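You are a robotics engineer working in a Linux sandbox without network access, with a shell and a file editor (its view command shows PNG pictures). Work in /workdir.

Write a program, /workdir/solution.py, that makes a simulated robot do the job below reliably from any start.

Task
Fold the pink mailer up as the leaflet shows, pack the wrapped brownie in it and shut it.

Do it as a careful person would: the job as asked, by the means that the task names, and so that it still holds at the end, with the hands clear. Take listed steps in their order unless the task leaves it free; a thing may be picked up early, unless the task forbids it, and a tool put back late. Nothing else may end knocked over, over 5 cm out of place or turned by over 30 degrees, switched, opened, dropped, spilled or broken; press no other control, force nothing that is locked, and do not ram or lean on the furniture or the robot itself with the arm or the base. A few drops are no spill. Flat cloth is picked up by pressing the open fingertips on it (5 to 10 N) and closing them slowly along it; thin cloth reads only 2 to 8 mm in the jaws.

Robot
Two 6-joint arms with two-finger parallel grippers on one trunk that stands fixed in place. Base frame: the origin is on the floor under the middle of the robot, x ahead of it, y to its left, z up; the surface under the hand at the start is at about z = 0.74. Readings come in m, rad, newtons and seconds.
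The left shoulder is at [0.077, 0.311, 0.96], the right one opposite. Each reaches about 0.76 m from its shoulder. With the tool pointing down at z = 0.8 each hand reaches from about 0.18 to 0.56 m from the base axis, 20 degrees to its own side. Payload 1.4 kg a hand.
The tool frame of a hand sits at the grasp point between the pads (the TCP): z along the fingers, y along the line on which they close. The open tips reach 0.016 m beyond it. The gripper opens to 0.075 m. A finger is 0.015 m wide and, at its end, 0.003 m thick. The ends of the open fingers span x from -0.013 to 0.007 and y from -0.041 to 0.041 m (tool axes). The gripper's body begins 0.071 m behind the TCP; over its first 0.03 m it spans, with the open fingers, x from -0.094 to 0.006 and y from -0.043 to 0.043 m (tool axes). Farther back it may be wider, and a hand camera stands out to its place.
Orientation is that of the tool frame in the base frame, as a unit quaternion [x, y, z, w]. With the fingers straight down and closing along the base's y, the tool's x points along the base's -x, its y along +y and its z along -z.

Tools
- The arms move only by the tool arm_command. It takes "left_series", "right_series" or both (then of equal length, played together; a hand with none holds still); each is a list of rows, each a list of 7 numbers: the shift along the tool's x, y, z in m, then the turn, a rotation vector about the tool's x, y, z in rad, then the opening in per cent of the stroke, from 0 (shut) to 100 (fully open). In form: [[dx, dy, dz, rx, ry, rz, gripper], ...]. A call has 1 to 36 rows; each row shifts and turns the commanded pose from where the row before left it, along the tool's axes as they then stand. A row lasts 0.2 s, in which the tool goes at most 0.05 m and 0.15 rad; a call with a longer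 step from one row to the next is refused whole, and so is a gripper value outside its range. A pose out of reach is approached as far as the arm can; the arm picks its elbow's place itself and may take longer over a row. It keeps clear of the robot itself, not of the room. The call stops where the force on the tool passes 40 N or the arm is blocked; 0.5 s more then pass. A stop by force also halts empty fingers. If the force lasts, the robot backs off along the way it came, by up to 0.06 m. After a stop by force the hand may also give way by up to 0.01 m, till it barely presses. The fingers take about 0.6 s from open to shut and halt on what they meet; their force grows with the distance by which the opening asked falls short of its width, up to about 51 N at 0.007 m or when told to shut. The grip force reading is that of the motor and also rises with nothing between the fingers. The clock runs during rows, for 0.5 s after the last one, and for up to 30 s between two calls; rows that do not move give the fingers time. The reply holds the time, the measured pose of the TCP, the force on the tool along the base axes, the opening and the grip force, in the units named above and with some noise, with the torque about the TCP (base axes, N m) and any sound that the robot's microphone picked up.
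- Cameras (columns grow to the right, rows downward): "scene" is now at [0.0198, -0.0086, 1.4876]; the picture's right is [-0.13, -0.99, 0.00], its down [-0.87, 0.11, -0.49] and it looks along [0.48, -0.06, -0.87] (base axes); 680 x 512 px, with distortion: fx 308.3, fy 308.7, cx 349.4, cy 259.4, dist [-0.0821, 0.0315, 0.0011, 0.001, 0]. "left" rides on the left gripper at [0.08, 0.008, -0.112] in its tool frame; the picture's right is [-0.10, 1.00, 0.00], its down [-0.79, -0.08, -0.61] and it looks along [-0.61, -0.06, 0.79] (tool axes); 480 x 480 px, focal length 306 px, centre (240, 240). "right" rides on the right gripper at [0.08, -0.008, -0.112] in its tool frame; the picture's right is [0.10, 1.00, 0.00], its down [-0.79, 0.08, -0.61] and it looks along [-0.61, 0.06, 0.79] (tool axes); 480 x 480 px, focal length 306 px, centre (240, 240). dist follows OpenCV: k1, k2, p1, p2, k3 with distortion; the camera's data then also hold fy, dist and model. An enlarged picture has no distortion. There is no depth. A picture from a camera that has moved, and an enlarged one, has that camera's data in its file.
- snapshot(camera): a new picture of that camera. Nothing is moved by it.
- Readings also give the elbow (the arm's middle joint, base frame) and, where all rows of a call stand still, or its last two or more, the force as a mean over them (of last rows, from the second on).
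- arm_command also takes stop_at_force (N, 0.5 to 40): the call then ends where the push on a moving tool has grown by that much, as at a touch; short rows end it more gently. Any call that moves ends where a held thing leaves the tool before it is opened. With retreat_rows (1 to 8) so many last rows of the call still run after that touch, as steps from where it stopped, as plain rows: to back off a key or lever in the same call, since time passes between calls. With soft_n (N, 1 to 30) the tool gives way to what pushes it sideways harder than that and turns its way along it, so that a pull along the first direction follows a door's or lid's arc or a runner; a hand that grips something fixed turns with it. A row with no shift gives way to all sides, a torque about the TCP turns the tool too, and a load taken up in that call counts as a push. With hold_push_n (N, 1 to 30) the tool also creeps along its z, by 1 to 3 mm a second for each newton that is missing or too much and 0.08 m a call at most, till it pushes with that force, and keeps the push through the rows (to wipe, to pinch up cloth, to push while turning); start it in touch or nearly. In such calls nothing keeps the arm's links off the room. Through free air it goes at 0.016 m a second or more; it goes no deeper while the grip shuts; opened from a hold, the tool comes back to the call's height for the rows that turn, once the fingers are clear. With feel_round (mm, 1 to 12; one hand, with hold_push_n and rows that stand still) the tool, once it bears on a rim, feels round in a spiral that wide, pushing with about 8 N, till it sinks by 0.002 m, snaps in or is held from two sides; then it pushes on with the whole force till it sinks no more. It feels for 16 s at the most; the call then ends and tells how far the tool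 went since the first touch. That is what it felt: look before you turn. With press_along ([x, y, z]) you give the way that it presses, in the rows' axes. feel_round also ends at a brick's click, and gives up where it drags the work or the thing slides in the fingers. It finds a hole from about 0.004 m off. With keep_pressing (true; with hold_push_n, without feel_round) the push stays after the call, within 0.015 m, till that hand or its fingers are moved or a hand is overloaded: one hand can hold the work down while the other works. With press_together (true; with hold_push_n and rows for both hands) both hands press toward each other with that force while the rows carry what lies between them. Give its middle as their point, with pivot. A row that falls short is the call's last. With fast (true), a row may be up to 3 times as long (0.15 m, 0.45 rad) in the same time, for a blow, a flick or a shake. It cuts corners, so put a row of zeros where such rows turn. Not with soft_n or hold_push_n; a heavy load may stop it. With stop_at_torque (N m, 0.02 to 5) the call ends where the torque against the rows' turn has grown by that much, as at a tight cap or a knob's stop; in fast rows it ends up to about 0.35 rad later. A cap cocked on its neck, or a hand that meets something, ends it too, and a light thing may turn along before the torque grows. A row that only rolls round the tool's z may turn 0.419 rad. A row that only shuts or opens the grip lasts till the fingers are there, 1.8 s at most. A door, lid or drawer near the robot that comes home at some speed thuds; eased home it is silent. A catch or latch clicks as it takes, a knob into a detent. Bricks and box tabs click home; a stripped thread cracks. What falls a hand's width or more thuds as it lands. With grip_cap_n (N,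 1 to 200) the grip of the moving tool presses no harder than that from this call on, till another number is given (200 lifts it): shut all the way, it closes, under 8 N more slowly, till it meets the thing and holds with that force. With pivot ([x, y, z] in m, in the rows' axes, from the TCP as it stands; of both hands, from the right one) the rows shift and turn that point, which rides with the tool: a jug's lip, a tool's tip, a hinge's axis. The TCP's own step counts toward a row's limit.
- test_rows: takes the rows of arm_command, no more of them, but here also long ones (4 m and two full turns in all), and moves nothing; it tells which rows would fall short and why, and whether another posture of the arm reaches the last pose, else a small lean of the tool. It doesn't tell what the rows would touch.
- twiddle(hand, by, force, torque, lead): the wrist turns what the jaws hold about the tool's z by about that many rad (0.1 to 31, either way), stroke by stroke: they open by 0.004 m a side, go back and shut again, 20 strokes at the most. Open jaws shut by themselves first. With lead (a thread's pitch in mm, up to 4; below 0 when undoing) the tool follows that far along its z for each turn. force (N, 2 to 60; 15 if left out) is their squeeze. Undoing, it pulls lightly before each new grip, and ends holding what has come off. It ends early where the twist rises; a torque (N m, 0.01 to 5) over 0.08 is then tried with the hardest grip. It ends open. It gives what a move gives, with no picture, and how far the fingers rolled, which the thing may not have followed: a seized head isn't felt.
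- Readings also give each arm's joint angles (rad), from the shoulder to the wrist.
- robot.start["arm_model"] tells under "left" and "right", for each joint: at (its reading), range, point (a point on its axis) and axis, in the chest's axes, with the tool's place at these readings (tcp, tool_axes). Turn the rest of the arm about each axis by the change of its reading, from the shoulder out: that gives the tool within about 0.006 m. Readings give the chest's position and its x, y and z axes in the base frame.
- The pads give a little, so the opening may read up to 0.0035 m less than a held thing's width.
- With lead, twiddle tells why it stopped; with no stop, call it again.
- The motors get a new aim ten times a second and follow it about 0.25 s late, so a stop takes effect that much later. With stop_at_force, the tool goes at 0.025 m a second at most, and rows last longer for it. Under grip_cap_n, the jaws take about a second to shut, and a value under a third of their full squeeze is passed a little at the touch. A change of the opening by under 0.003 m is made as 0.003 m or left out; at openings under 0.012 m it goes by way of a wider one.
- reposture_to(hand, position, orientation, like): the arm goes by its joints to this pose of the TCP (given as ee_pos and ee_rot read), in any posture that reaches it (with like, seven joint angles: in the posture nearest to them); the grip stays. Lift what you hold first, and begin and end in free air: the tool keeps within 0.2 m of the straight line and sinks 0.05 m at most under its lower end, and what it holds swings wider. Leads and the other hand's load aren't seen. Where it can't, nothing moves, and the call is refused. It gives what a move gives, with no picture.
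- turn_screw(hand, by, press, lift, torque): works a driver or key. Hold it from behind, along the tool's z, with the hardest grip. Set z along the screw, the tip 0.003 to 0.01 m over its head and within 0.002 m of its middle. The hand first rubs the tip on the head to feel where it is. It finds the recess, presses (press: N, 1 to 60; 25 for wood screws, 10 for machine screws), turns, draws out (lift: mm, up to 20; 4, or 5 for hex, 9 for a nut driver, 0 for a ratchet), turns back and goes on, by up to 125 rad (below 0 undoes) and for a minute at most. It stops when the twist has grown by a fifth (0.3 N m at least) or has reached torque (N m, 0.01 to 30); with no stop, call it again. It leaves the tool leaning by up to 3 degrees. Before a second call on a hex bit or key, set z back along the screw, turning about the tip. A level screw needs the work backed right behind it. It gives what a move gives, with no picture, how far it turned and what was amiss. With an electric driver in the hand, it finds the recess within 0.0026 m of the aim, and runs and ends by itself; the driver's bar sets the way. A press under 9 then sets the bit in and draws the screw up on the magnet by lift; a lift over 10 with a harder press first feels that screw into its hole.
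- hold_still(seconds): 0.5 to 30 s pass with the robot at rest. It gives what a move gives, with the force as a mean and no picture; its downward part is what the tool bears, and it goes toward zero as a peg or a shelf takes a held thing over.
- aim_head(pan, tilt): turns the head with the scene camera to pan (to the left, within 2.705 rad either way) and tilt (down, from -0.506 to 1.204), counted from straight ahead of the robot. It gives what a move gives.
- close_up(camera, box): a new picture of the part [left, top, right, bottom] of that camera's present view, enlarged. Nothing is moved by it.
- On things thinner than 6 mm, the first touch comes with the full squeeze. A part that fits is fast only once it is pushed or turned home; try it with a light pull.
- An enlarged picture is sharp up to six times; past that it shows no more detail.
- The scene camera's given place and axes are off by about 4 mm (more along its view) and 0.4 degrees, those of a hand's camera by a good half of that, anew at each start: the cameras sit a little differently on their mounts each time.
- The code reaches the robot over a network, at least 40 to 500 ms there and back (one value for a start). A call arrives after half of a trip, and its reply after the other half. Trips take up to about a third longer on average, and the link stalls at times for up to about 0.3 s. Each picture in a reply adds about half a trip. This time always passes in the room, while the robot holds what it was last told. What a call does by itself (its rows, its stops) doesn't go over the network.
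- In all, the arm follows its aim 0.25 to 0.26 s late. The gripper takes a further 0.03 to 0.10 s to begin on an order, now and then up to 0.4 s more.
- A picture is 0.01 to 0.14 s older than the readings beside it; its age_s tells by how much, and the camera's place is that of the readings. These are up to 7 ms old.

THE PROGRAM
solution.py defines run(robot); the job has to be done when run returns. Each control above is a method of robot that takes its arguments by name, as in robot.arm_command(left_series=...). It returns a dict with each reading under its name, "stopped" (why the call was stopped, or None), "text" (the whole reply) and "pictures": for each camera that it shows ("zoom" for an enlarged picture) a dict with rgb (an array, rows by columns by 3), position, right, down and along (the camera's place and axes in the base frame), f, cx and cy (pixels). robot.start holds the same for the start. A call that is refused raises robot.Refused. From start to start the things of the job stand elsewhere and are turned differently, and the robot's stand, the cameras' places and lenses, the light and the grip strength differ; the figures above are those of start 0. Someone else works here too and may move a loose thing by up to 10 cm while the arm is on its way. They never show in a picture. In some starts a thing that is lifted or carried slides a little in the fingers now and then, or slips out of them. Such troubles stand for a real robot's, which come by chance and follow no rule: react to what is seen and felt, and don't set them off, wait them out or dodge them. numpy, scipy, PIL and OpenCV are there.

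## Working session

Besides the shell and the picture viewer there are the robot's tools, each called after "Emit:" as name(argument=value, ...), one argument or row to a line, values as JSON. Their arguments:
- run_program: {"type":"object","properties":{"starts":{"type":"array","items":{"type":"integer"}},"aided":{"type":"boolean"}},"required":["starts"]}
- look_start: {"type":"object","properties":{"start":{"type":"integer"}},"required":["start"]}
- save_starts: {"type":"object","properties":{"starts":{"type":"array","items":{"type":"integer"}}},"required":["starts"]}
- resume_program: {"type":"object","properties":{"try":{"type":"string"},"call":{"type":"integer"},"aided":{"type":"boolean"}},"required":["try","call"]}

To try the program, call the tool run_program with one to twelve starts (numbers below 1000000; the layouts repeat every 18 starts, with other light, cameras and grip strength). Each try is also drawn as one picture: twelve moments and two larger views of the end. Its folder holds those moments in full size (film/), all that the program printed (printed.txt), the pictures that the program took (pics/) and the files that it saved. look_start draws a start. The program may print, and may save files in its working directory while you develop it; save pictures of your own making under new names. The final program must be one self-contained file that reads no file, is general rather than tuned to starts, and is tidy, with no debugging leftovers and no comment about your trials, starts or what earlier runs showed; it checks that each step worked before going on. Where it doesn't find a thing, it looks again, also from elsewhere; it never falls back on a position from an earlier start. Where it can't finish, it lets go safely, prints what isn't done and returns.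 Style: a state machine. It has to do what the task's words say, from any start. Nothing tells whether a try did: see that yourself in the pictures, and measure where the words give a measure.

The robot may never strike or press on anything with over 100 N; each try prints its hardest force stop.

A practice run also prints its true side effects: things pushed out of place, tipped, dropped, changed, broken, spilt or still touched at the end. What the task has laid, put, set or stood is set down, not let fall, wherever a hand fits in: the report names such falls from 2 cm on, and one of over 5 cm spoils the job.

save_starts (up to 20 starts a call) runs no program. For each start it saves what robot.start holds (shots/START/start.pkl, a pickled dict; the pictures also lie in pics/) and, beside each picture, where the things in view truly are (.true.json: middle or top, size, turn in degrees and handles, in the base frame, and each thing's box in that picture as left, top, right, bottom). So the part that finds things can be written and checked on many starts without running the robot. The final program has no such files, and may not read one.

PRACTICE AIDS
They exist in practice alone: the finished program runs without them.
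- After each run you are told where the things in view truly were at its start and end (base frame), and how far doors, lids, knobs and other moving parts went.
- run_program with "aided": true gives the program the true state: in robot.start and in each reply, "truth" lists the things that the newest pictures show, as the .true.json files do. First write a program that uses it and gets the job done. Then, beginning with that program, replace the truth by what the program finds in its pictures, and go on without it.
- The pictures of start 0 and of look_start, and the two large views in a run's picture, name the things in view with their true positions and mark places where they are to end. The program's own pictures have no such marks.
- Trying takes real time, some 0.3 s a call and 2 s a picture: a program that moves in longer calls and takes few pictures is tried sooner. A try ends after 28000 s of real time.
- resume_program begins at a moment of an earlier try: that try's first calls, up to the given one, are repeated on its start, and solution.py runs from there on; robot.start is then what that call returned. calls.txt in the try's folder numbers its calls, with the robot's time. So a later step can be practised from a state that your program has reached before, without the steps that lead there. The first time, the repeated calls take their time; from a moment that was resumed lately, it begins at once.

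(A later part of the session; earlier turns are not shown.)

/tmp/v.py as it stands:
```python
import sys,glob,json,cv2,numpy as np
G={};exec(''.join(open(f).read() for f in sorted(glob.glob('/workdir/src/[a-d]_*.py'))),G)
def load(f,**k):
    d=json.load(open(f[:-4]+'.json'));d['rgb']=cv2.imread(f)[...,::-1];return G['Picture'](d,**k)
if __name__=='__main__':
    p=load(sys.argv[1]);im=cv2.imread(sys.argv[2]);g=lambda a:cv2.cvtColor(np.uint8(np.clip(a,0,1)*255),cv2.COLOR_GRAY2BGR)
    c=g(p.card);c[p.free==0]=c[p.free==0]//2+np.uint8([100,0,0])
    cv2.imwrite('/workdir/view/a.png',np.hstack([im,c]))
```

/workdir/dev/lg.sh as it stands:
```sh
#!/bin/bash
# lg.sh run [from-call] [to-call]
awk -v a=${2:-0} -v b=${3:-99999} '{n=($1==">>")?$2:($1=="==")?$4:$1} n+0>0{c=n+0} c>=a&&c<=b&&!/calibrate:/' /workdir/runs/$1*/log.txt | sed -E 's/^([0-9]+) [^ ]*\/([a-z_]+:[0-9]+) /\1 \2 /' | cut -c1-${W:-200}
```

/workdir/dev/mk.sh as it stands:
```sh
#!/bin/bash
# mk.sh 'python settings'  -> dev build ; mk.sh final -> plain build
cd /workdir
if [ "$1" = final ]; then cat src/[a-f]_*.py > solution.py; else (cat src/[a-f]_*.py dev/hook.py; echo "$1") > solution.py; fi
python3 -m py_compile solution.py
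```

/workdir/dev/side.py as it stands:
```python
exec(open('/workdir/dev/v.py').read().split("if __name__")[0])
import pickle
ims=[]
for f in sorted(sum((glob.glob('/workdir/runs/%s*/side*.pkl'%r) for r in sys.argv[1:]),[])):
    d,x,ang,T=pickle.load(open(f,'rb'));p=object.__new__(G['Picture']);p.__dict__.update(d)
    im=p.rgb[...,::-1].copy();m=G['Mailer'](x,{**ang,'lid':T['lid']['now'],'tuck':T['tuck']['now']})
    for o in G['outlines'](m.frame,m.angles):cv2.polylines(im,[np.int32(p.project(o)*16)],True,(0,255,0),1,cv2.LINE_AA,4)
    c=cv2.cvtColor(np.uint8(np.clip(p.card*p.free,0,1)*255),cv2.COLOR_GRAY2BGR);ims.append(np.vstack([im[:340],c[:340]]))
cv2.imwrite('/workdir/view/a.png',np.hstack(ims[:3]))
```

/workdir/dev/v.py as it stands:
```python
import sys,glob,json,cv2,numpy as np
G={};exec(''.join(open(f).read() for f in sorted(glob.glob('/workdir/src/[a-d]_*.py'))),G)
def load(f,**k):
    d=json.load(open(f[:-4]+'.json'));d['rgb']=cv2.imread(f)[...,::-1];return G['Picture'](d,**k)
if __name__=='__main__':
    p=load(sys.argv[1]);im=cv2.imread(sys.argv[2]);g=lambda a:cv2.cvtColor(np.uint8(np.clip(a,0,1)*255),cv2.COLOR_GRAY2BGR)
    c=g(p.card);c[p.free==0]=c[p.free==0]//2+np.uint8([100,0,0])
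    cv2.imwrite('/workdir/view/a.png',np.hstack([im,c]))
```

```bash
cd /workdir && head -c 29000 src/f_states*
```

```text
# --------------------------------------------------------------- the states

class Job(Bench):
    """The state machine. Each state does one step, checks it, and returns the next state."""

    def __init__(self, robot):
        super().__init__(robot)
        self.state, self.failed, self.setbacks = self.find_things, None, 0
        self.spot = None                              # where the brownie waits
        self.creased = self.packed = False

    def run(self):
        while self.state:
            self.advance()

    def advance(self):
        try:
            self.state = self.state()
        except (Trouble, self.robot.Refused) as trouble:
            print(f"{self.state.__name__}: {trouble}")
            self.failed, self.setbacks = self.state.__name__, self.setbacks + 1
            self.state = self.recover if self.setbacks < SETBACKS else self.give_up if self.setbacks < SETBACKS + 2 else None

    def find_things(self):
        self.park(*self.hands.both)
        self.look_for("mailer", self.eyes.find_mailer)
        self.eyes.measure()
        self.eyes.true_up()
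        self.look_for("brownie", self.eyes.find_brownie)
        self.eyes.map_table()
        return self.clear_brownie

    def brownie_spot(self):
        """A place for the brownie that is clear of the blank's way and of the hands' work: its own, if that will do."""
        goal = self.short_of_leaflet(FLAT_PLACE) if self.mailer["back"] < 30 else WORK_PLACE
        way = [shape for t in np.linspace(0, 1, 9) for shape in outlines(on_table(self.mailer.x + t * (goal - self.mailer.x)), self.mailer.angles)]
        room = self.eyes.table.room(way)
        spots = [np.array([x, y, SQUARE]) for x in np.arange(0.5, 0.551, 0.01) for y in np.arange(-0.36, -0.179, 0.01)]

        def cost(x):
            corners = block(on_table(x), 0.1, 0.06, 0)
            return 5 * max(0, 0.03 - room(corners)) + np.linalg.norm(x[:2] - (0.52, -0.225))

        corners = block(on_table(self.eyes.brownie), *BROWNIE)
        if corners[:, 0].min() > 0.468 and corners[:, 1].max() < -0.135 and self.eyes.brownie[1] < -0.215 and room(corners) > 0.008:
            return self.eyes.brownie
        return min(spots, key=cost)

    def clear_brownie(self):
        self.look_for("brownie", self.eyes.find_brownie)
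        self.spot = self.brownie_spot()
        if self.spot is self.eyes.brownie:
            return self.square_up
        if not self.right.known:
            require(self.calibrate([self.right], VIEWS[:5]), "the right hand's camera did not agree with the scene")
            return self.clear_brownie
        self.take_brownie((0, 12, -15, -28))
        self.set_brownie(self.spot, 0.012)
        self.park(self.right)
        require(self.eyes.brownie_near(self.spot), "the brownie is not where it was put")
        self.eyes.measure()
        return self.square_up

    def square_up(self):
        if self.mailer["back"] > 22:
            return self.bend_front if self.creased else self.raise_back
        self.drag_to(self.short_of_leaflet(FLAT_PLACE))
        if min(self.left.known, self.right.known) < 6:
            self.park(*self.hands.both)
            self.eyes.measure()
            require(self.calibrate(self.hands.both, VIEWS), "the hands' cameras did not agree with the scene")
        return self.lift_wing

    def lift_wing(self):
        """Bend the left wing up, to get a finger under the lid."""
        if self.mailer["left wing"] > 9:
            return self.lift_lid
        self.hold_down(self.right, (50, 172), (12, 14, 0), 22)
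        self.scoop(self.left, "wing", (126, 174), 3.8)
        self.leave(self.right, (20, -20, 40))
        return self.lift_lid

    def lift_lid(self):
        """Slide an open finger under the wing and the lid, and bend the back wall so that it stays off the table."""
        arm, holder, lean = self.left, self.right, (70, 0, 0)

        def step(angle, force):
            angles = {"back": angle}
            point = on("lid", (60, ramp(angle, [0, 70], [175, 150]), -2), angles)
            return Step(self.at(arm, np.maximum(point, (-999, -999, 3)), lean, OPEN), 10, OPEN,
                        self.along(arm, turned("lid", (0, 0, force), angles)))

        self.hold_down(holder, (45, -20), (35, ramp(self.mailer.x[0], [0.29, 0.34], [10, 25]), 90), 22, 45)
        self.go(arm, Step(self.at(arm, (150, 175, 30), lean, OPEN), grip=OPEN))
        self.place(arm, Step(self.at(arm, (136, 175, 3.5), lean, OPEN), 10))
        self.go(arm, Step(self.at(arm, (100, 175, 3), lean, OPEN), 6, push=self.along(arm, -X)),
                Step(step(0, 0).pose, 4, push=self.along(arm, -2.5 * X)))
        self.go(arm, *[step(angle, 2.5) for angle in np.linspace(0, 72, 13)[1:]],
                *[step(angle, max(0, angle - 35) / 25) for angle in np.linspace(72, 18, 7)[1:]])
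        self.leave(arm, (100, -20, 5))
        self.leave(holder, (0, 0, 30))
        self.eyes.measure({"back": 33})
        require(self.mailer["back"] > 22, "the lid did not come up")
        return self.raise_back

    def raise_back(self):
        """Swing the back wall so far over, and press it so, that it springs back only to upright."""
        arm, holder = self.left, self.right
        off_trunk = np.array([ramp(self.mailer.x[0], [0.275, 0.32], marks) for marks in ((-22, -5), (14, 0))])

        def step(angle, share=1.0):
            angles = {"back": angle, "lid": share * ramp(angle, [100, 125], [5, 0])}
            point = on("lid", (ramp(angle, [30, 120], [62, 50]), ramp(angle, [0, 90, 130], [168, 150, 106]), -4), angles)
            lean = ramp(angle, [0, 15, 50, 110], [57, 68, 72, 50]), *ramp(angle, [90, 130], [0, 1]) * off_trunk
            downward = ramp(angle, [50, 90, 120, 140, 155], [0, 0.5, 0.5, 0.28, 0.18])     # this keeps the blank from sliding
            push = turned("lid", (0, -downward, 1), angles) * share * ramp(angle, [100, 130, 140, 155], [1.3, 3.1, 3.8, 28])
            return Step(self.at(arm, point, lean), 12, 0, self.along(arm, push))

        self.hold_down(holder, (128, -15), (48, 0, 0), 19, 33)
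        now = self.mailer["back"]
        entry = step(max(now - 14, 12), 0)
        self.go(arm, Step(self.beside(arm, entry.pose, (100, -25, 0)), 25, 0))
        self.glide(arm, entry)
        self.go(arm, *[step(angle, ramp(angle - now, [0, 30], [0, 1])) for angle in np.linspace(now - 7, 140, 22)[1:]])
        self.go(arm, *map(step, (143, 143, 146, 146, 149, 149, 152, 152)), *[step(155)] * 20)
        self.go(arm, step(155, 0.4), *[step(angle, ramp(angle, [85, 125], [0, 1])) for angle in np.linspace(140, 66, 13)])
        self.leave(arm, (110, 0, 0))
        self.leave(holder, (30, 0, 50))
        self.go(arm, Step(self.at(arm, (200, 0, 100), (45, 0, 0)), 30))
        self.eyes.measure({"back": 90, "left back ear": -22, "right back ear": -22})
        require(self.mailer["back"] > UPRIGHT - 1.5, "the back wall does not stay up")
        self.creased = True
        return self.bend_front

    def bend_front(self):
        """Get a finger under the front wall by way of its ear, and bend the wall so that it stays off the table."""
        arm, holder, lean = self.right, self.left, (65, 0, 0)
        self.drag_to(WORK_PLACE)
        self.go(holder, Step(self.at(holder, (175, -45, 80), (45, 0, 90)), 25, 0), Step(self.at(holder, (40, -45, 60), (45, 0, 90)), 25))
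        self.hold_down(holder, (30, -18), (45, 0, 90), 22, 30)
        if self.mailer["front"] > 18:
            return self.raise_front

        def step(angle, share=1.0):
            point = np.maximum(on("front", (70, -106, -2), {"front": angle}), (-999, -999, 3))
            push = turned("front", (0, 0, share * ramp(angle, [0, 10], [0, 6.5])), {"front": angle})
            lean = ramp(angle, [0, 15, 60], [65, 68, 62]), 0, ramp(angle, [15, 60], [0, -20])
            return Step(self.at(arm, point, lean, OPEN), 8, OPEN, self.along(arm, push))

        self.scoop(arm, "front ear", (137.4, -80), 1.1)
        self.go(arm, Step(self.at(arm, (158, -95, 30), lean, OPEN), grip=OPEN))
        self.place(arm, Step(self.at(arm, (146, -95, 4), lean, OPEN), 10))
        self.go(arm, Step(self.at(arm, (92, -106, 3), lean, OPEN), 6, push=self.along(arm, -X)))
        self.go(arm, Step(self.at(arm, (72, -106, 3), lean, OPEN), 4, push=self.along(arm, -4 * X)))
        self.go(arm, *map(step, np.linspace(0, 30, 7)[1:]))
        self.hands.move({arm: [step(angle) for angle in np.linspace(30, 62, 6)[1:]], holder: [Step(push=self.along(holder, (0, -3, -22)), rows=4)]})
        self.go(arm, *[step(angle, max(0, angle - 30) / 32) for angle in np.linspace(62, 20, 5)[1:]])
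        self.leave(arm, (90, 0, 25))
        self.eyes.measure({"front": 27, "right front ear": 17})
        require(self.mailer["front"] > 18, "the front wall does not stay off the table")
        if apply(inv(self.mailer.frame), holder.tip[:3, 3])[1] < -0.033:      # it has slid into the wall's way
            self.go(holder, Step(holder.tip, rows=3), Step(shifted(holder.tip, 0.015 * Z), 8))
            self.hold_down(holder, (30, -18), (45, 0, 90), 22, 22)
        return self.raise_front

    def raise_front(self):
        """Close the right hand on the front wall, so that it holds it upright."""
        arm = self.right

        def step(angle):
            u, v, w = on("front", (44, -114.5, 0), {"front": angle})
            gap = np.clip(-v - 45, 0, OPEN) if angle < 90 else 7
            return Step(self.at(arm, (u, v - 2 * (angle == 90), max(w - 26, 7)), ON_WALL, -gap), 8, gap,
                        self.along(arm, Y * ramp(angle, [15, 30, 70, 90], [0, 4, 3, 0])))

        first = np.clip(self.mailer["front"] - 15, 15, 45)
        entry = self.beside(arm, step(first).pose, (0, -7, 0))
        self.hands.move({arm: [Step(self.beside(arm, entry, (60, 0, 70)), 25, OPEN)], self.left: [Step(push=self.along(self.left, (0, -3, -18)), rows=2)]})
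        self.glide(arm, Step(entry, 8, step(first).grip))
        self.go(arm, *map(step, np.linspace(first, 60, 7)))
        self.go(arm, *map(step, (70, 80, 90)), Step(rows=2))
        self.hands.grip(arm, 0)
        self.go(arm, Step(push=-6 * Z, rows=2))
        require(1.2 < arm.gap < 5, "the front wall is not between the fingers")
        self.leave(self.left, (70, -12, 70))
        self.go(self.left, Step(self.at(self.left, (190, -30, 80), (50, 0, 30)), 25))
        self.eyes.measure({"back": self.mailer["back"], "front": 89})
        require(self.mailer["front"] > 78, "the front wall is not upright")
        self.slide_back(arm)
        return self.fold_left_ears

    def fold_left_ears(self):
        """Fold them in, and take the front wall over from the right hand."""
        self.fold_ears(self.left)
        self.pinch(self.left, (40, -56.5, 32), ON_WALL, 36)
        self.go(self.left, Step(push=-6 * Z, rows=2))
        self.let_go(self.right, 30)
        self.go(self.right, Step(self.at(self.right, (190, -40, 100), (50, 0, 30)), 25))
        self.eyes.measure({"back": self.mailer["back"], "front": 89})
        require(self.mailer["front"] > 78, "the front wall is not upright")
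        return self.fold_right_ears

    def fold_right_ears(self):
        self.fold_ears(self.right)
        return self.set_back

    def set_back(self):
        """Stand the back wall so that its ears pass under the side wall's top, and the side wall passes the wing."""
        arm, aim = self.right, UPRIGHT

        def about_lid(angle):
            return self.at(arm, on("lid", (66, 150, 1.5), {"back": angle}), (65, 1, min(angle, 90)))

        if abs(self.mailer["back"] - UPRIGHT) > 2:
            entry = about_lid(self.mailer["back"] - 2)
            self.go(arm, Step(self.beside(arm, backed(entry, 100), (0, -4, 0)), 25, 60))
            self.glide(arm, Step(entry, 15))
            for _ in range(4):
                self.place(arm, Step(about_lid(aim), 8))
                self.hands.grip(arm, 0, GENTLE)
                self.hands.grip(arm, 30)
                self.eyes.measure({"back": UPRIGHT})
                aim += np.clip(UPRIGHT - self.mailer["back"], -6, 6)
                if abs(self.mailer["back"] - UPRIGHT) < 2:
                    break
            self.go(arm, Step(self.beside(arm, backed(arm.goal, 90), (0, 0, 0))))
        self.go(arm, Step(self.at(arm, (200, -10, 110), (40, 20, 20)), 25))
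        self.eyes.measure({name: self.mailer[name] for name in ("back", "front", "right wing")})
        require(self.walls_up, "the walls do not stand upright")
        return self.fold_right_side

    def fold_right_side(self):
        """Roll the side wall, lock it, and take the box over by it."""
        arm = self.right
        self.roll_side(arm, self.left)
        self.lock_side(arm)
        self.go(arm, Step(self.at(arm, (85, 5, 22), (0, 38, 0)), 6), Step(rows=2))
        self.hands.grip(arm, 0)
        self.go(arm, Step(push=-5 * Z, rows=2))
        self.let_go(self.left, 30)
        return self.flatten_wing

    def flatten_wing(self):
        """Bend the left wing back again, out of the side wall's way."""
        arm = self.left

        def step(angle, force):
            angles = {"back": self.mailer["back"], "right wing": angle}
            return Step(self.at(arm, on("right wing", (113, 176, 9), angles), (ramp(angle, [10, 50], [35, 5]), 35, 0)), 8, 0,
                        self.along(arm, turned("right wing", (0, 0, -force), angles)))

        if self.right.grip or self.right.gap < 5:
            self.pinch(self.right, (85, 5, 22), (0, 38, 0), 30)
            self.go(self.right, Step(push=-5 * Z, rows=2))
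        for last in (-26, -34, -42, None):
            self.go(arm, Step(self.at(arm, (190, -20, 110), (35, 35, 0)), 25, 0))
            self.eyes.measure({name: self.mailer[name] for name in ("back", "left wing", "left front ear", "left back ear")})
            if self.mailer["left wing"] < 2.5:
                return self.fold_left_side
            require(last, "the wing does not bend back")
            first = self.mailer["left wing"] + 22
            clear = self.beside(arm, step(first, 0).pose, (20, -35, 10))
            self.go(arm, Step(clear, 25), step(first, 0))
            self.go(arm, *[step(angle, ramp(first - angle, [20, 35], [0, 1.6])) for angle in np.linspace(first, last, 9)[1:]])
            self.go(arm, Step(self.beside(arm, step(20, 0).pose, (15, -10, 0)), 12))
            self.mailer.angles["left wing"] = 0

    def fold_left_side(self):
        if self.mailer["left outer"] < 20:
            self.fold_ears(self.left)
        self.roll_side(self.left, self.right)
        self.lock_side(self.left)
        for arm in self.hands.both:
            self.let_go(arm, 24, 80)
            self.go(arm, Step(self.at(arm, (200, -30, 130), (30, 15, 60)), 25))
            self.eyes.measure({arm.name + " outer": 90})
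            require(self.mailer[arm.name + " outer"] > 80, "a side wall has sprung open")
            if arm is self.left:
                self.slide_back(self.right)
        return self.pack

    def brownie_inside(self):
        return (np.abs(apply(inv(self.mailer.frame), np.r_[self.eyes.brownie[:2], TABLE_Z])[:2]) < (0.04, 0.035)).all()

    def pack(self):
        """Set the brownie on the box's floor."""
        arm, lean = self.right, (12, 18, 90)
        if self.strayed(0.02, 8):
            mover = self.left if self.mailer.x[1] > 0 else self.right
            self.pinch(mover, (85, -10, 40), (0, ramp(self.mailer.x[0], [0.3, 0.38], [15, 35]), 0), 34)
            self.slide_back(mover)
            self.let_go(mover, 24, 70)
            self.park(mover)
        self.park(arm)
        self.look_for("brownie", self.eyes.find_brownie)
        if not self.brownie_inside():
            self.take_brownie((12,))
            self.go(arm, Step(shifted(arm.goal, 0.015 * Z), 10), Step(self.at(arm, (215, -10, 35), lean), 15))
            self.eyes.measure()
            require(self.holds_brownie, "the brownie slipped")
            self.go(arm, Step(self.at(arm, (170, -15, 95), lean)), Step(self.at(arm, (4, -8, 92), lean)))
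            require(self.holds_brownie, "the brownie slipped")
            self.place(arm, Step(self.at(arm, (4, 13, 26), lean), 10))
            self.go(arm, Step(self.at(arm, (4, 14, 22), lean), 3, rows=2))
            self.hands.grip(arm, 59, GENTLE)
            self.go(arm, Step(self.at(arm, (4, -8, 92), lean), 15), Step(self.at(arm, (170, -30, 120), (20, 10, 90)), 25))
            self.hands.grip(arm, 59)
            self.eyes.measure()
            require(self.eyes.brownie_near(self.mailer.x) and self.brownie_inside(), "the brownie is not in the box")
        self.packed = True
        return self.fold_wings

    def fold_wings(self):
        """Fold them in, each while the other hand holds the box. The left hand keeps its wing and the lid."""
        left, right = self.hands.both
        again = self.mailer["left wing"] > 20
        self.go(left, Step(self.at(left, (170, 0, 140), (45, 0, 90)), 25, 38))
        if again:
            self.pinch(right, (40, -56.5, 36), ON_WALL, 30)
            self.go(right, Step(push=-6 * Z, rows=2))
        else:
            self.pinch(left, (50, 56.5, 115), ON_LID, 38)
            self.go(right, Step(self.at(right, (170, 0, 140), (45, 0, 90)), 25, 8))
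            self.eyes.measure()
            self.squeeze_wing(right)
            self.hands.grip(left, 9)
            self.go(left, Step(self.at(left, (140, 57, 135), ON_LID)))
        self.squeeze_wing(left)
        if again:
            self.let_go(right, 30)
            self.go(right, Step(self.at(right, (170, 0, 140), (45, 0, 90)), 25))
        else:
            self.release_wing(right)
        self.eyes.measure({"right wing": 103})
        require(self.mailer["right wing"] > 88, "the wing does not stay in")
        self.slide_back(left)
        return self.shut_lid

    def shut_lid(self):
        """Fold the tuck over, and swing the lid down by it, so that it enters behind the front wall."""
        arm, holder, lean = self.right, self.left, (55, -2, 0)
        entry = self.on_tuck(arm, 0, -15, 0)
        self.go(arm, Step(self.at(arm, (150, 60, 190), (50, 3, 90)), 25, 30), Step(self.beside(arm, entry.pose, (120, 0, -10))))
        self.glide(arm, entry)
        self.bear_on(arm, lambda t, force: self.on_tuck(arm, 0, t, force * min(1, t / 12)),
                     [(0, 8, 16, 24), (32, 40, 48), (56, 64, 72), (80, 88, 96), (104, 112)], 4, 16,
                     lambda t: {holder: [Step(push=self.along(holder, 3 * max(0, np.cos(t * DEG)) * Y), rows=3)]})
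        require(self.lag(arm) < 18, "the tuck did not fold")
        self.release_wing(holder)
        self.mailer.angles["tuck"] = 114
        self.eyes.measure()
        self.go(holder, Step(self.at(holder, (150, 85, 100), (55, 0, 45)), grip=0), Step(self.at(holder, (110, 90, 40), lean)),
                Step(self.at(holder, (10, 76, 12), lean)))
        self.place(holder, Step(self.at(holder, (10, 64.5, 6), lean), 6))
        self.go(holder, Step(self.at(holder, (10, 64.5, 2), lean), 3, push=-10 * Z, rows=3))
        self.eyes.measure()
        self.bear_on(arm, lambda lid, force: self.on_tuck(arm, lid, 114, 4.8, force), [(5, 10, 15), (20, 24, 27)], 3, 6, within=5)
        self.hands.grip(arm, 0, 7)
        require(25 < arm.gap < 47 and self.lag(arm) < 14, "the lid and its tuck are not between the fingers")
        held = inv(self.lid_at(27)) @ arm.tip

        def swing(lid, force):
            return Step(self.lid_at(lid) @ held, 6, push=self.lid_at(lid)[:3, :3] @ (0, -4, force))

        self.go(arm, *[swing(27, 1.5)] * 2)
        force = self.bear_on(arm, swing, [(32, 37, 42, 47, 52), (57, 62), (66, 70)], 1.5, 6, within=4)
        require(self.lag(arm) < 14 and arm.gap > 18, "the tuck did not go in")
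        arm.grip = arm.gap
        self.go(arm, self.on_lid(arm, 73, 25, 50, force), self.on_lid(arm, 76, 5, 60, min(force, 4)))
        self.hands.grip(arm, 60)
        self.go(arm, self.on_lid(arm, 90, 5, 60, 6), self.on_lid(arm, 90, 5, 60, 12), Step(push=-12 * Z, rows=3))
        self.leave(arm, (30, 0, 70))
        self.leave(holder, (90, 30, 40))
        return self.check_shut

    def check_shut(self):
        self.park(*self.hands.both)
        self.measure_lid()
        require(self.mailer["lid"] > 86, "the lid is not shut")
        print("The brownie is packed and the mailer is shut.")

    def free_hands(self, *arms):
        """Set down what is held, let go, and get clear."""
        for arm in self.hands.both:
            arm.goal, arm.push = arm.tip, np.zeros(3)
        if self.holds_brownie:
            self.set_brownie(self.spot, max(0.012, self.right.goal[2, 3] - TABLE_Z))
        for arm in arms:
            if arm.goal[2, 3] < TABLE_Z + 0.25 and abs(arm.goal[1, 3] - self.mailer.x[1]) < 0.27:
                self.let_go(arm, min(arm.gap + 18, OPEN), 80)
            self.park(arm)

    def recover(self):
        """Let go, see how far the job has got, and take it up from there."""
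        def sides(arm, **others):
            return [{**side(arm, shape), **others} for shape in (FLAT, RAISED, CURLED, LOCKED)]

        def standing(*names):
            return {name: self.mailer[name] for name in names}

        left, right = self.hands.both
        if self.failed in ("fold_right_ears", "set_back", "fold_right_side") and self.mailer["right outer"] < 85 and 1.2 < left.gap < 5:
            self.free_hands(right)
            self.go(left, Step(push=-6 * Z, rows=2))
            self.eyes.measure(*sides(right, **standing("front", "back")))
            self.eyes.measure(standing("right front ear", "right back ear"))
            require(self.mailer["front"] > 80 > self.mailer["right outer"], "the side cannot be rolled again as it is")
            return self.fold_right_ears if self.mailer["right outer"] < 20 else self.set_back
        self.free_hands(left, right)
        if self.eyes.table is None:
            return self.find_things
        if self.packed:
            self.mailer.angles.update({name: min(self.mailer[name], 103) for name in ("left wing", "right wing")})
            self.measure_lid()
            return self.check_shut if self.mailer["lid"] > 86 else self.reopen_lid if self.mailer["lid"] > 8 else self.fold_wings
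        if self.mailer["right outer"] > 85:
            self.eyes.measure(*sides(left))
            return self.pack if self.mailer["left outer"] > 80 else self.flatten_wing
        walls = {"front": min(self.mailer["front"], 50), **standing("back", "left wing")}
        self.eyes.measure(*(sides(right, **walls) if self.walls_up else [walls, {**walls, "back": 80}]))
        if self.mailer["right outer"] > 80:
            return self.flatten_wing
        self.eyes.measure(standing(*(name for name in NAMES if "ear" in name)))
        return self.clear_brownie

    def reopen_lid(self):
        """Hold the box down by a corner, and push the lid back by its tuck, so far that it springs to upright."""
        arm, holder, lean = self.right, self.left, (65, 0, 0)

        def step(lid, force):
            angles = {"back": 90, "lid": lid, "tuck": min(self.mailer["tuck"], AJAR["tuck"])}
            point = on("tuck", (45, 255, 9), angles) - 8 * Z
            return Step(self.at(arm, point, (72, 0, 0)), 10, 0, self.along(arm, turned("lid", (0, 0.3 * force, -force), angles)))

        self.go(holder, Step(self.at(holder, (150, -47, 110), lean), 25, 0))
        self.glide(holder, Step(self.at(holder, (76, -47, 72), lean), 10))
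        self.go(holder, Step(self.at(holder, (76, -47, 61), lean), 4), Step(push=-8 * Z, rows=2))
        for last in (-26, -33, -40):
            first = min(self.mailer["lid"] + 8, 62)
            self.go(arm, Step(self.beside(arm, step(first, 0).pose, (90, 0, 20)), 25, 0))
            self.glide(arm, step(first, 0))
            self.go(arm, *[step(lid, ramp(first - lid, [5, 20], [0, 1.2])) for lid in np.linspace(first, last, 12)[1:]])
            self.go(arm, step(last + 14, 0.5), step(14, 0))
            self.leave(arm, (110, -20, 0))
            self.eyes.measure({"lid": 0, "tuck": self.mailer["tuck"]})
            if self.mailer["lid"] < 6:
                break
        self.leave(holder, (70, 0, 50))
        require(self.mailer["lid"] < 6, "the lid does not stay open")
        return self.fold_wings

    def give_up(self):
        undone = ["fold the mailer up"] * (self.mailer["left outer"] < 80) + ["pack the brownie"] * (not self.packed) + ["shut the mailer"]
        print("Not done: " + ", ".join(undone) + ".")
        self.free_hands(*self.hands.both)


def run(robot):
    Job(robot).run()
```

```bash
cd /workdir && tail -c +29001 src/f_states*; cat dev/hook.py
```

```text
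# ---- dev hooks
import pickle,glob,os,time,sys,traceback
np.set_printoptions(precision=1,suppress=True,linewidth=220)
SHORT={'pink mailer':'box','wrapped brownie':'brownie'}
KNOWN={'t','chest position','chest axes','head pan, tilt'}
ab=lambda n:''.join(w[0] for w in n.split()).upper() if ' ' in n else n
LOGF=open('log.txt','a')
def log(*a):print(*a,file=LOGF,flush=True)
class Spy:
    def __init__(s,robot): s.r=robot;s.start=robot.start;s.Refused=robot.Refused;s.n=0;s.truth={};s.said={};s.t=robot.start.get('t',0);s.eat(robot.start)
    def eat(s,r):
        for t in r.get('truth',[]):
            n=t['name'];n=SHORT.get(n,n.replace('pink mailer ','').replace(' wall','').replace('lid wing','wing').replace(' flap',''));s.truth[n]=dict(t,n=s.n)
        s.t=r.get('t',s.t);s.last=r
    def __getattr__(s,k):
        f=getattr(s.r,k)
        def g(**kw):
            s.n+=1;r=f(**kw);s.eat(r)
            snd=[l[:230] for l in r['text'].split('\n') if l.split(':')[0] not in KNOWN and not l.startswith(('stops so far','left_','right_','right joints','left joints'))] if k=='arm_command' else []
            if snd:log('   >>',s.n,snd)
            return r
        return g
    def ang(s):
        o=''
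        for k in('box','brownie'):
            b=s.truth.get(k)
            if b:
                v=np.r_[np.array(b['centre'])*1000,b['yaw'],b['tilt']]
                if np.abs(v-s.said.get(k,0)).max()>1.5:s.said[k]=v;o+='%s(%.0f,%.0f,%.0f,%.0f,%.0f) '%(k,*v)
        return o+' '.join('%s=%.0f%s'%(ab(n),s.truth[n]['now'],'' if s.truth[n]['n']==s.n else '?') for n in NAMES if n in s.truth and 'now' in s.truth[n] and abs(s.truth[n]['now']-s.said.get(n,0))>=2 and not s.said.update({n:s.truth[n]['now']}))
JOB=[None]
def where():
    return '/'.join('%s:%d'%(f.name,f.lineno) for f in traceback.extract_stack()[:-2] if f.name not in('run','advance','go','glide','place','move','<module>','g','w','<lambda>') and 'solution' in f.filename)[-44:]
def _wrap(cls,name,after):
    f=getattr(cls,name)
    def w(s,*a,**k):
        try:r=f(s,*a,**k)
        except Trouble:after(s,None,*a,**k);raise
        after(s,r,*a,**k);return r
    setattr(cls,name,w)
def _hands(H,arms):
    J=JOB[0];B=inv(J.mailer.frame);f=lambda v:'(%.0f,%.0f,%.0f)'%tuple(v*1000)
    log(H.robot.n,where(),*['%s%s m%s g%.0f%s'%(a.name[0].upper(),f(apply(B,a.tip[:3,3])),f(B[:3,:3]@(a.tip[:3,3]-a.goal[:3,3])),a.gap,':%.0f'%a.squeeze if a.gap>1.2 and a.squeeze>2 else '')+(' F%.1f/%.0f'%(np.linalg.norm(a.push),np.linalg.norm(H.reply[a.name+'_force'])) if a.push.any() else '')+(' short%s way%s'%(np.round((a.planned-a.q)*a.way*1000).astype(int),a.way.astype(int)) if JOINTLOG and hasattr(a,'planned') else '') for a in arms],H.robot.ang())
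_wrap(Hands,'move',lambda H,r,paths:_hands(H,paths))
_wrap(Hands,'grip',lambda H,r,arm,*a:_hands(H,[arm]))
def _fit(E,m,guess,unknown):
    if m is None:return
    T=E.robot.truth;b=T.get('box');p=E.zoom
    e='' if not b else 'err%s '%((m.x-[*b['centre'][:2],b['yaw']*DEG])*[1000,1000,1/DEG])
    log(E.robot.n,'SEE',where()[-30:],m.x*[1000,1000,1/DEG],e+'met%.2f wr%.2f'%(m.met,m.wrong),' '.join('%s%.0f'%(ab(n),m[n])+('/%.0f'%T[n]['now'] if n in T else '') for n in NAMES[1:] if n in unknown or n in T and T[n]['n']==E.robot.n and abs(T[n]['now']-m[n])>6))
    im=p.rgb[...,::-1].copy()
    for o in outlines(m.frame,m.angles):cv2.polylines(im,[np.int32(p.project(o)*16)],True,(0,255,0),1,cv2.LINE_AA,4)
    cv2.putText(im,'%d %s'%(E.robot.n,JOB[0].state.__name__),(5,25),0,.8,(0,255,255),2);cv2.imwrite('s%04d.jpg'%E.robot.n,im)
_wrap(Eyes,'fit_mailer',_fit)
def _br(E,r,*a):
    b=E.robot.truth.get('brownie');log(E.robot.n,'BROWNIE',r,r and E.brownie*[1000,1000,1/DEG],b and (b['centre'],b['yaw'],b['tilt']))
_wrap(Eyes,'brownie_near',_br)
_wrap(Bench,'calibrate',lambda J,r,arms,views:log('CAL',r,[(a.known,(inv(a.tip_from_camera)@inv(a.mount)@pose(TIP))[:3,3]*-1000,a.terms[:3]*1000,a.terms[6:12]*1000) for a in arms]))
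def plain(o):return {k:v for k,v in o.__dict__.items() if k not in('robot','chain','hands','eyes','left','right','both','state','reply','zoom')}
def pack_(o):
    if isinstance(o,(Picture,Mailer,Table,Plan,Chain)):return ('@',type(o).__name__,{k:pack_(v) for k,v in o.__dict__.items() if not(isinstance(o,Picture) and k in('rgb','red','blue','rosy','brown','level','free')) and k!='source'})
    return {k:pack_(v) for k,v in o.items()} if isinstance(o,dict) else o
def unpack_(o):
    if isinstance(o,tuple) and len(o)==3 and isinstance(o[0],str) and o[0]=='@':x=object.__new__(globals()[o[1]]);x.__dict__.update(unpack_(o[2]));return x
    return {k:unpack_(v) for k,v in o.items()} if isinstance(o,dict) else o
def save(J):
    spy=J.robot;r=J.hands.reply
    d=dict(n=spy.n,t=spy.t,truth=spy.truth,state=J.state.__name__,job=plain(J),eyes=plain(J.eyes),hands=plain(J.hands),arms=[dict(plain(a),chain=a.chain) for a in J.hands.both],q=r['right_joint angles']+r['left_joint angles'])
    d['arms']=[pack_(a) for a in d['arms']]
    pickle.dump(pack_(d),open('/workdir/state/%s_%d_%.1f_%d.pkl'%(d['state'],spy.n,spy.t,time.time()*1e6%1e12),'wb'))
def restore(robot):
    st=robot.start;best=None
    for f in sorted(glob.glob('/workdir/state/*.pkl'),key=os.path.getmtime):
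        if abs(float(f.split('_')[-2])-st['t'])>40:continue
        d=pickle.load(open(f,'rb'));e=np.abs(np.array(d['q'])-(st['right_joint angles']+st['left_joint angles'])).max()+.002*abs(d['t']-st['t'])+100*np.abs(np.array(d['arms'][0]['chain'][2]['at'])-START_AT(st,d)).max()
        if best is None or e<=best[0]:best=(e,f,d)
    e,f,d=best;log('restored',f,'%.4f'%e);spy=Spy(robot);spy.n=d['n'];spy.truth={**d['truth']};spy.eat(st)
    def new(cls,x):o=object.__new__(cls);o.__dict__.update(unpack_(x));o.robot=spy;return o
    J=new(Job,d['job']);J.eyes=new(Eyes,d['eyes']);H=J.hands=new(Hands,d['hands']);H.both=H.left,H.right=J.left,J.right=tuple(new(Arm,a) for a in d['arms'])
    J.__dict__.setdefault('failed',None);J.__dict__.setdefault('creased',False);J.eyes.__dict__.setdefault('pan',0)
    if J.eyes.table and not hasattr(J.eyes.table,'pink'):J.eyes.table.view=J.eyes.view;J.eyes.table.pink=np.zeros(J.eyes.view.card.shape,np.uint8)
    H.take(dict(st,text=''));J.state=getattr(J,FORCE or d['state']);return J
START_AT=lambda st,d:np.array(d['arms'][0]['chain'][2]['at'])
JOINTLOG=0;FORCE=None;STOP=None;MAXSET=2
def run(robot):
    J=JOB[0]=restore(robot) if robot.start['t']>1 else Job(Spy(robot));s0=J.setbacks;path=[]
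    try:
        while J.state and J.state.__name__!=STOP:
            if path:save(J)
            path.append('%s@%d'%(J.state.__name__[:9],J.robot.n));log('==',J.state.__name__,'call',J.robot.n,'t',J.robot.t);k=J.setbacks;J.advance()
            if J.setbacks>k:log('!! SETBACK',J.robot.n)
            if J.setbacks-s0>=MAXSET:save(J);path.append('%s@%d'%(J.state.__name__[:9],J.robot.n));break
        else:
            if J.state:save(J)
    except BaseException:log(traceback.format_exc());print(traceback.format_exc()[-600:])
    print(*path,J.robot.n)
_hp=Bench.hand_picture
def hp(J,arm):
    p=_hp(J,arm)
    if 'measure_lid' in where():pickle.dump((p.__dict__,J.mailer.x,J.mailer.angles,J.robot.truth),open('side%d.pkl'%J.robot.n,'wb'))
    return p
Bench.hand_picture=hp
_wrap(Bench,'measure_lid',lambda J,r:log(J.robot.n,'LID',J.mailer['lid'],J.mailer['tuck']))
_mb=match_brownie
def match_brownie(picture,middle,half,*a):
    r=_mb(picture,middle,half,*a)
    if half==0.12:log('HOVER',r[0],(r[1]-middle)*[1000,1000,1/DEG])
    return r
```

```bash
cd /workdir && python3 dev/side.py 096; W=170 dev/lg.sh 096_start0 | tail -30; dev/mk.sh 'MAXSET=3'
```

```text
422 release_wing:1335 L(-46,51,113) m(0,3,0) g12 LW=163
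423 release_wing:1336 L(-147,27,133) m(3,2,3) g66 box(389,-5,742,-87,0) lid=5 LW=104
424 SEE shut_lid:1691/measure:830 [387.9  -1.5 -87.3] err[-1.1  3.5 -0.3] met0.67 wr0.04 
425 shut_lid:1692 L(-9,73,15) m(1,-3,3) g0 
426 shut_lid:1694 L(-11,64,6) m(-1,-1,0) g0 tuck=113
427 shut_lid:1694 L(-11,63,6) m(-1,-1,-0) g0 
428 shut_lid:1694 L(-11,63,6) m(-1,-1,-0) g0 
429 shut_lid:1694 L(-11,63,6) m(-1,-1,0) g0 
430 shut_lid:1695 L(-14,63,-3) m(-4,-2,-5) g0 F10.0/17 
431 SEE shut_lid:1696/measure:830 [388.2  -1.3 -87.3] err[-1.8  2.7 -0.3] met0.62 wr0.04 
432 bear_on:1285 R(-16,10,140) m(1,-9,-6) g39 F4.5/11 box(392,-6,741,-86,0) brownie(410,-1,757,-90,0) lid=23 tuck=108
433 bear_on:1285 R(-15,5,133) m(1,1,-2) g38 F4.4/11 lid=28 tuck=112
434 shut_lid:1698 R(-15,6,134) m(2,2,-2) g33:10 F4.4/5 tuck=116
435 shut_lid:1705 R(-16,4,133) m(-1,-2,-0) g33:9 F4.3/11 
436 bear_on:1285 R(-12,-26,102) m(3,-6,-4) g28:7 F4.3/6 lid=59
437 bear_on:1285 R(-12,-31,87) m(3,-3,-4) g27:6 F4.1/8 box(394,-6,742,-86,0) brownie(412,-1,757,-90,0) lid=69
438 bear_on:1285 R(-11,-33,75) m(4,-2,-4) g27:5 F4.1/7 lid=76
439 shut_lid:1709 R(-19,-42,86) m(-3,5,4) g61 F0.5/8 box(394,-3,741,-87,0) brownie(413,1,757,-91,0) lid=72 tuck=101
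440 shut_lid:1710 R(-19,-42,85) m(-2,5,4) g61 F0.5/9 
441 shut_lid:1711 R(-11,-51,56) m(5,-0,-6) g60 F12.0/16 back=91 lid=92 tuck=88
442 leave:969 R(9,-45,138) m(-4,6,5) g61 
443 leave:969 L(-100,98,43) m(0,4,1) g0 
== check_shut call 443 t 1178.8
444 park:986 L(-336,-101,192) m(1,2,2) g0 R(321,-129,190) m(-2,4,0) g61 
445 SEE 8/measure_lid:1009/measure:830 [390.9   0.2 -86.9] err[-3.1  3.2  0.1] met0.74 wr0.03 lid49/92 tuck65/88
446 SEE 8/measure_lid:1009/measure:830 [391.1  -0.4 -87. ] err[-2.9  2.6  0. ] met0.71 wr0.03 lid118/92 tuck58/88
447 SEE 8/measure_lid:1009/measure:830 [391.3  -0.2 -87. ] err[-2.7  2.8  0. ] met0.75 wr0.03 lid91/92 tuck90/88
448 measure_lid:1010 R(145,2,216) m(0,2,1) g73 
450 park:986 R(322,-137,192) m(-1,2,2) g73 
450 LID 89.79428959584989 90.19596674343313
```

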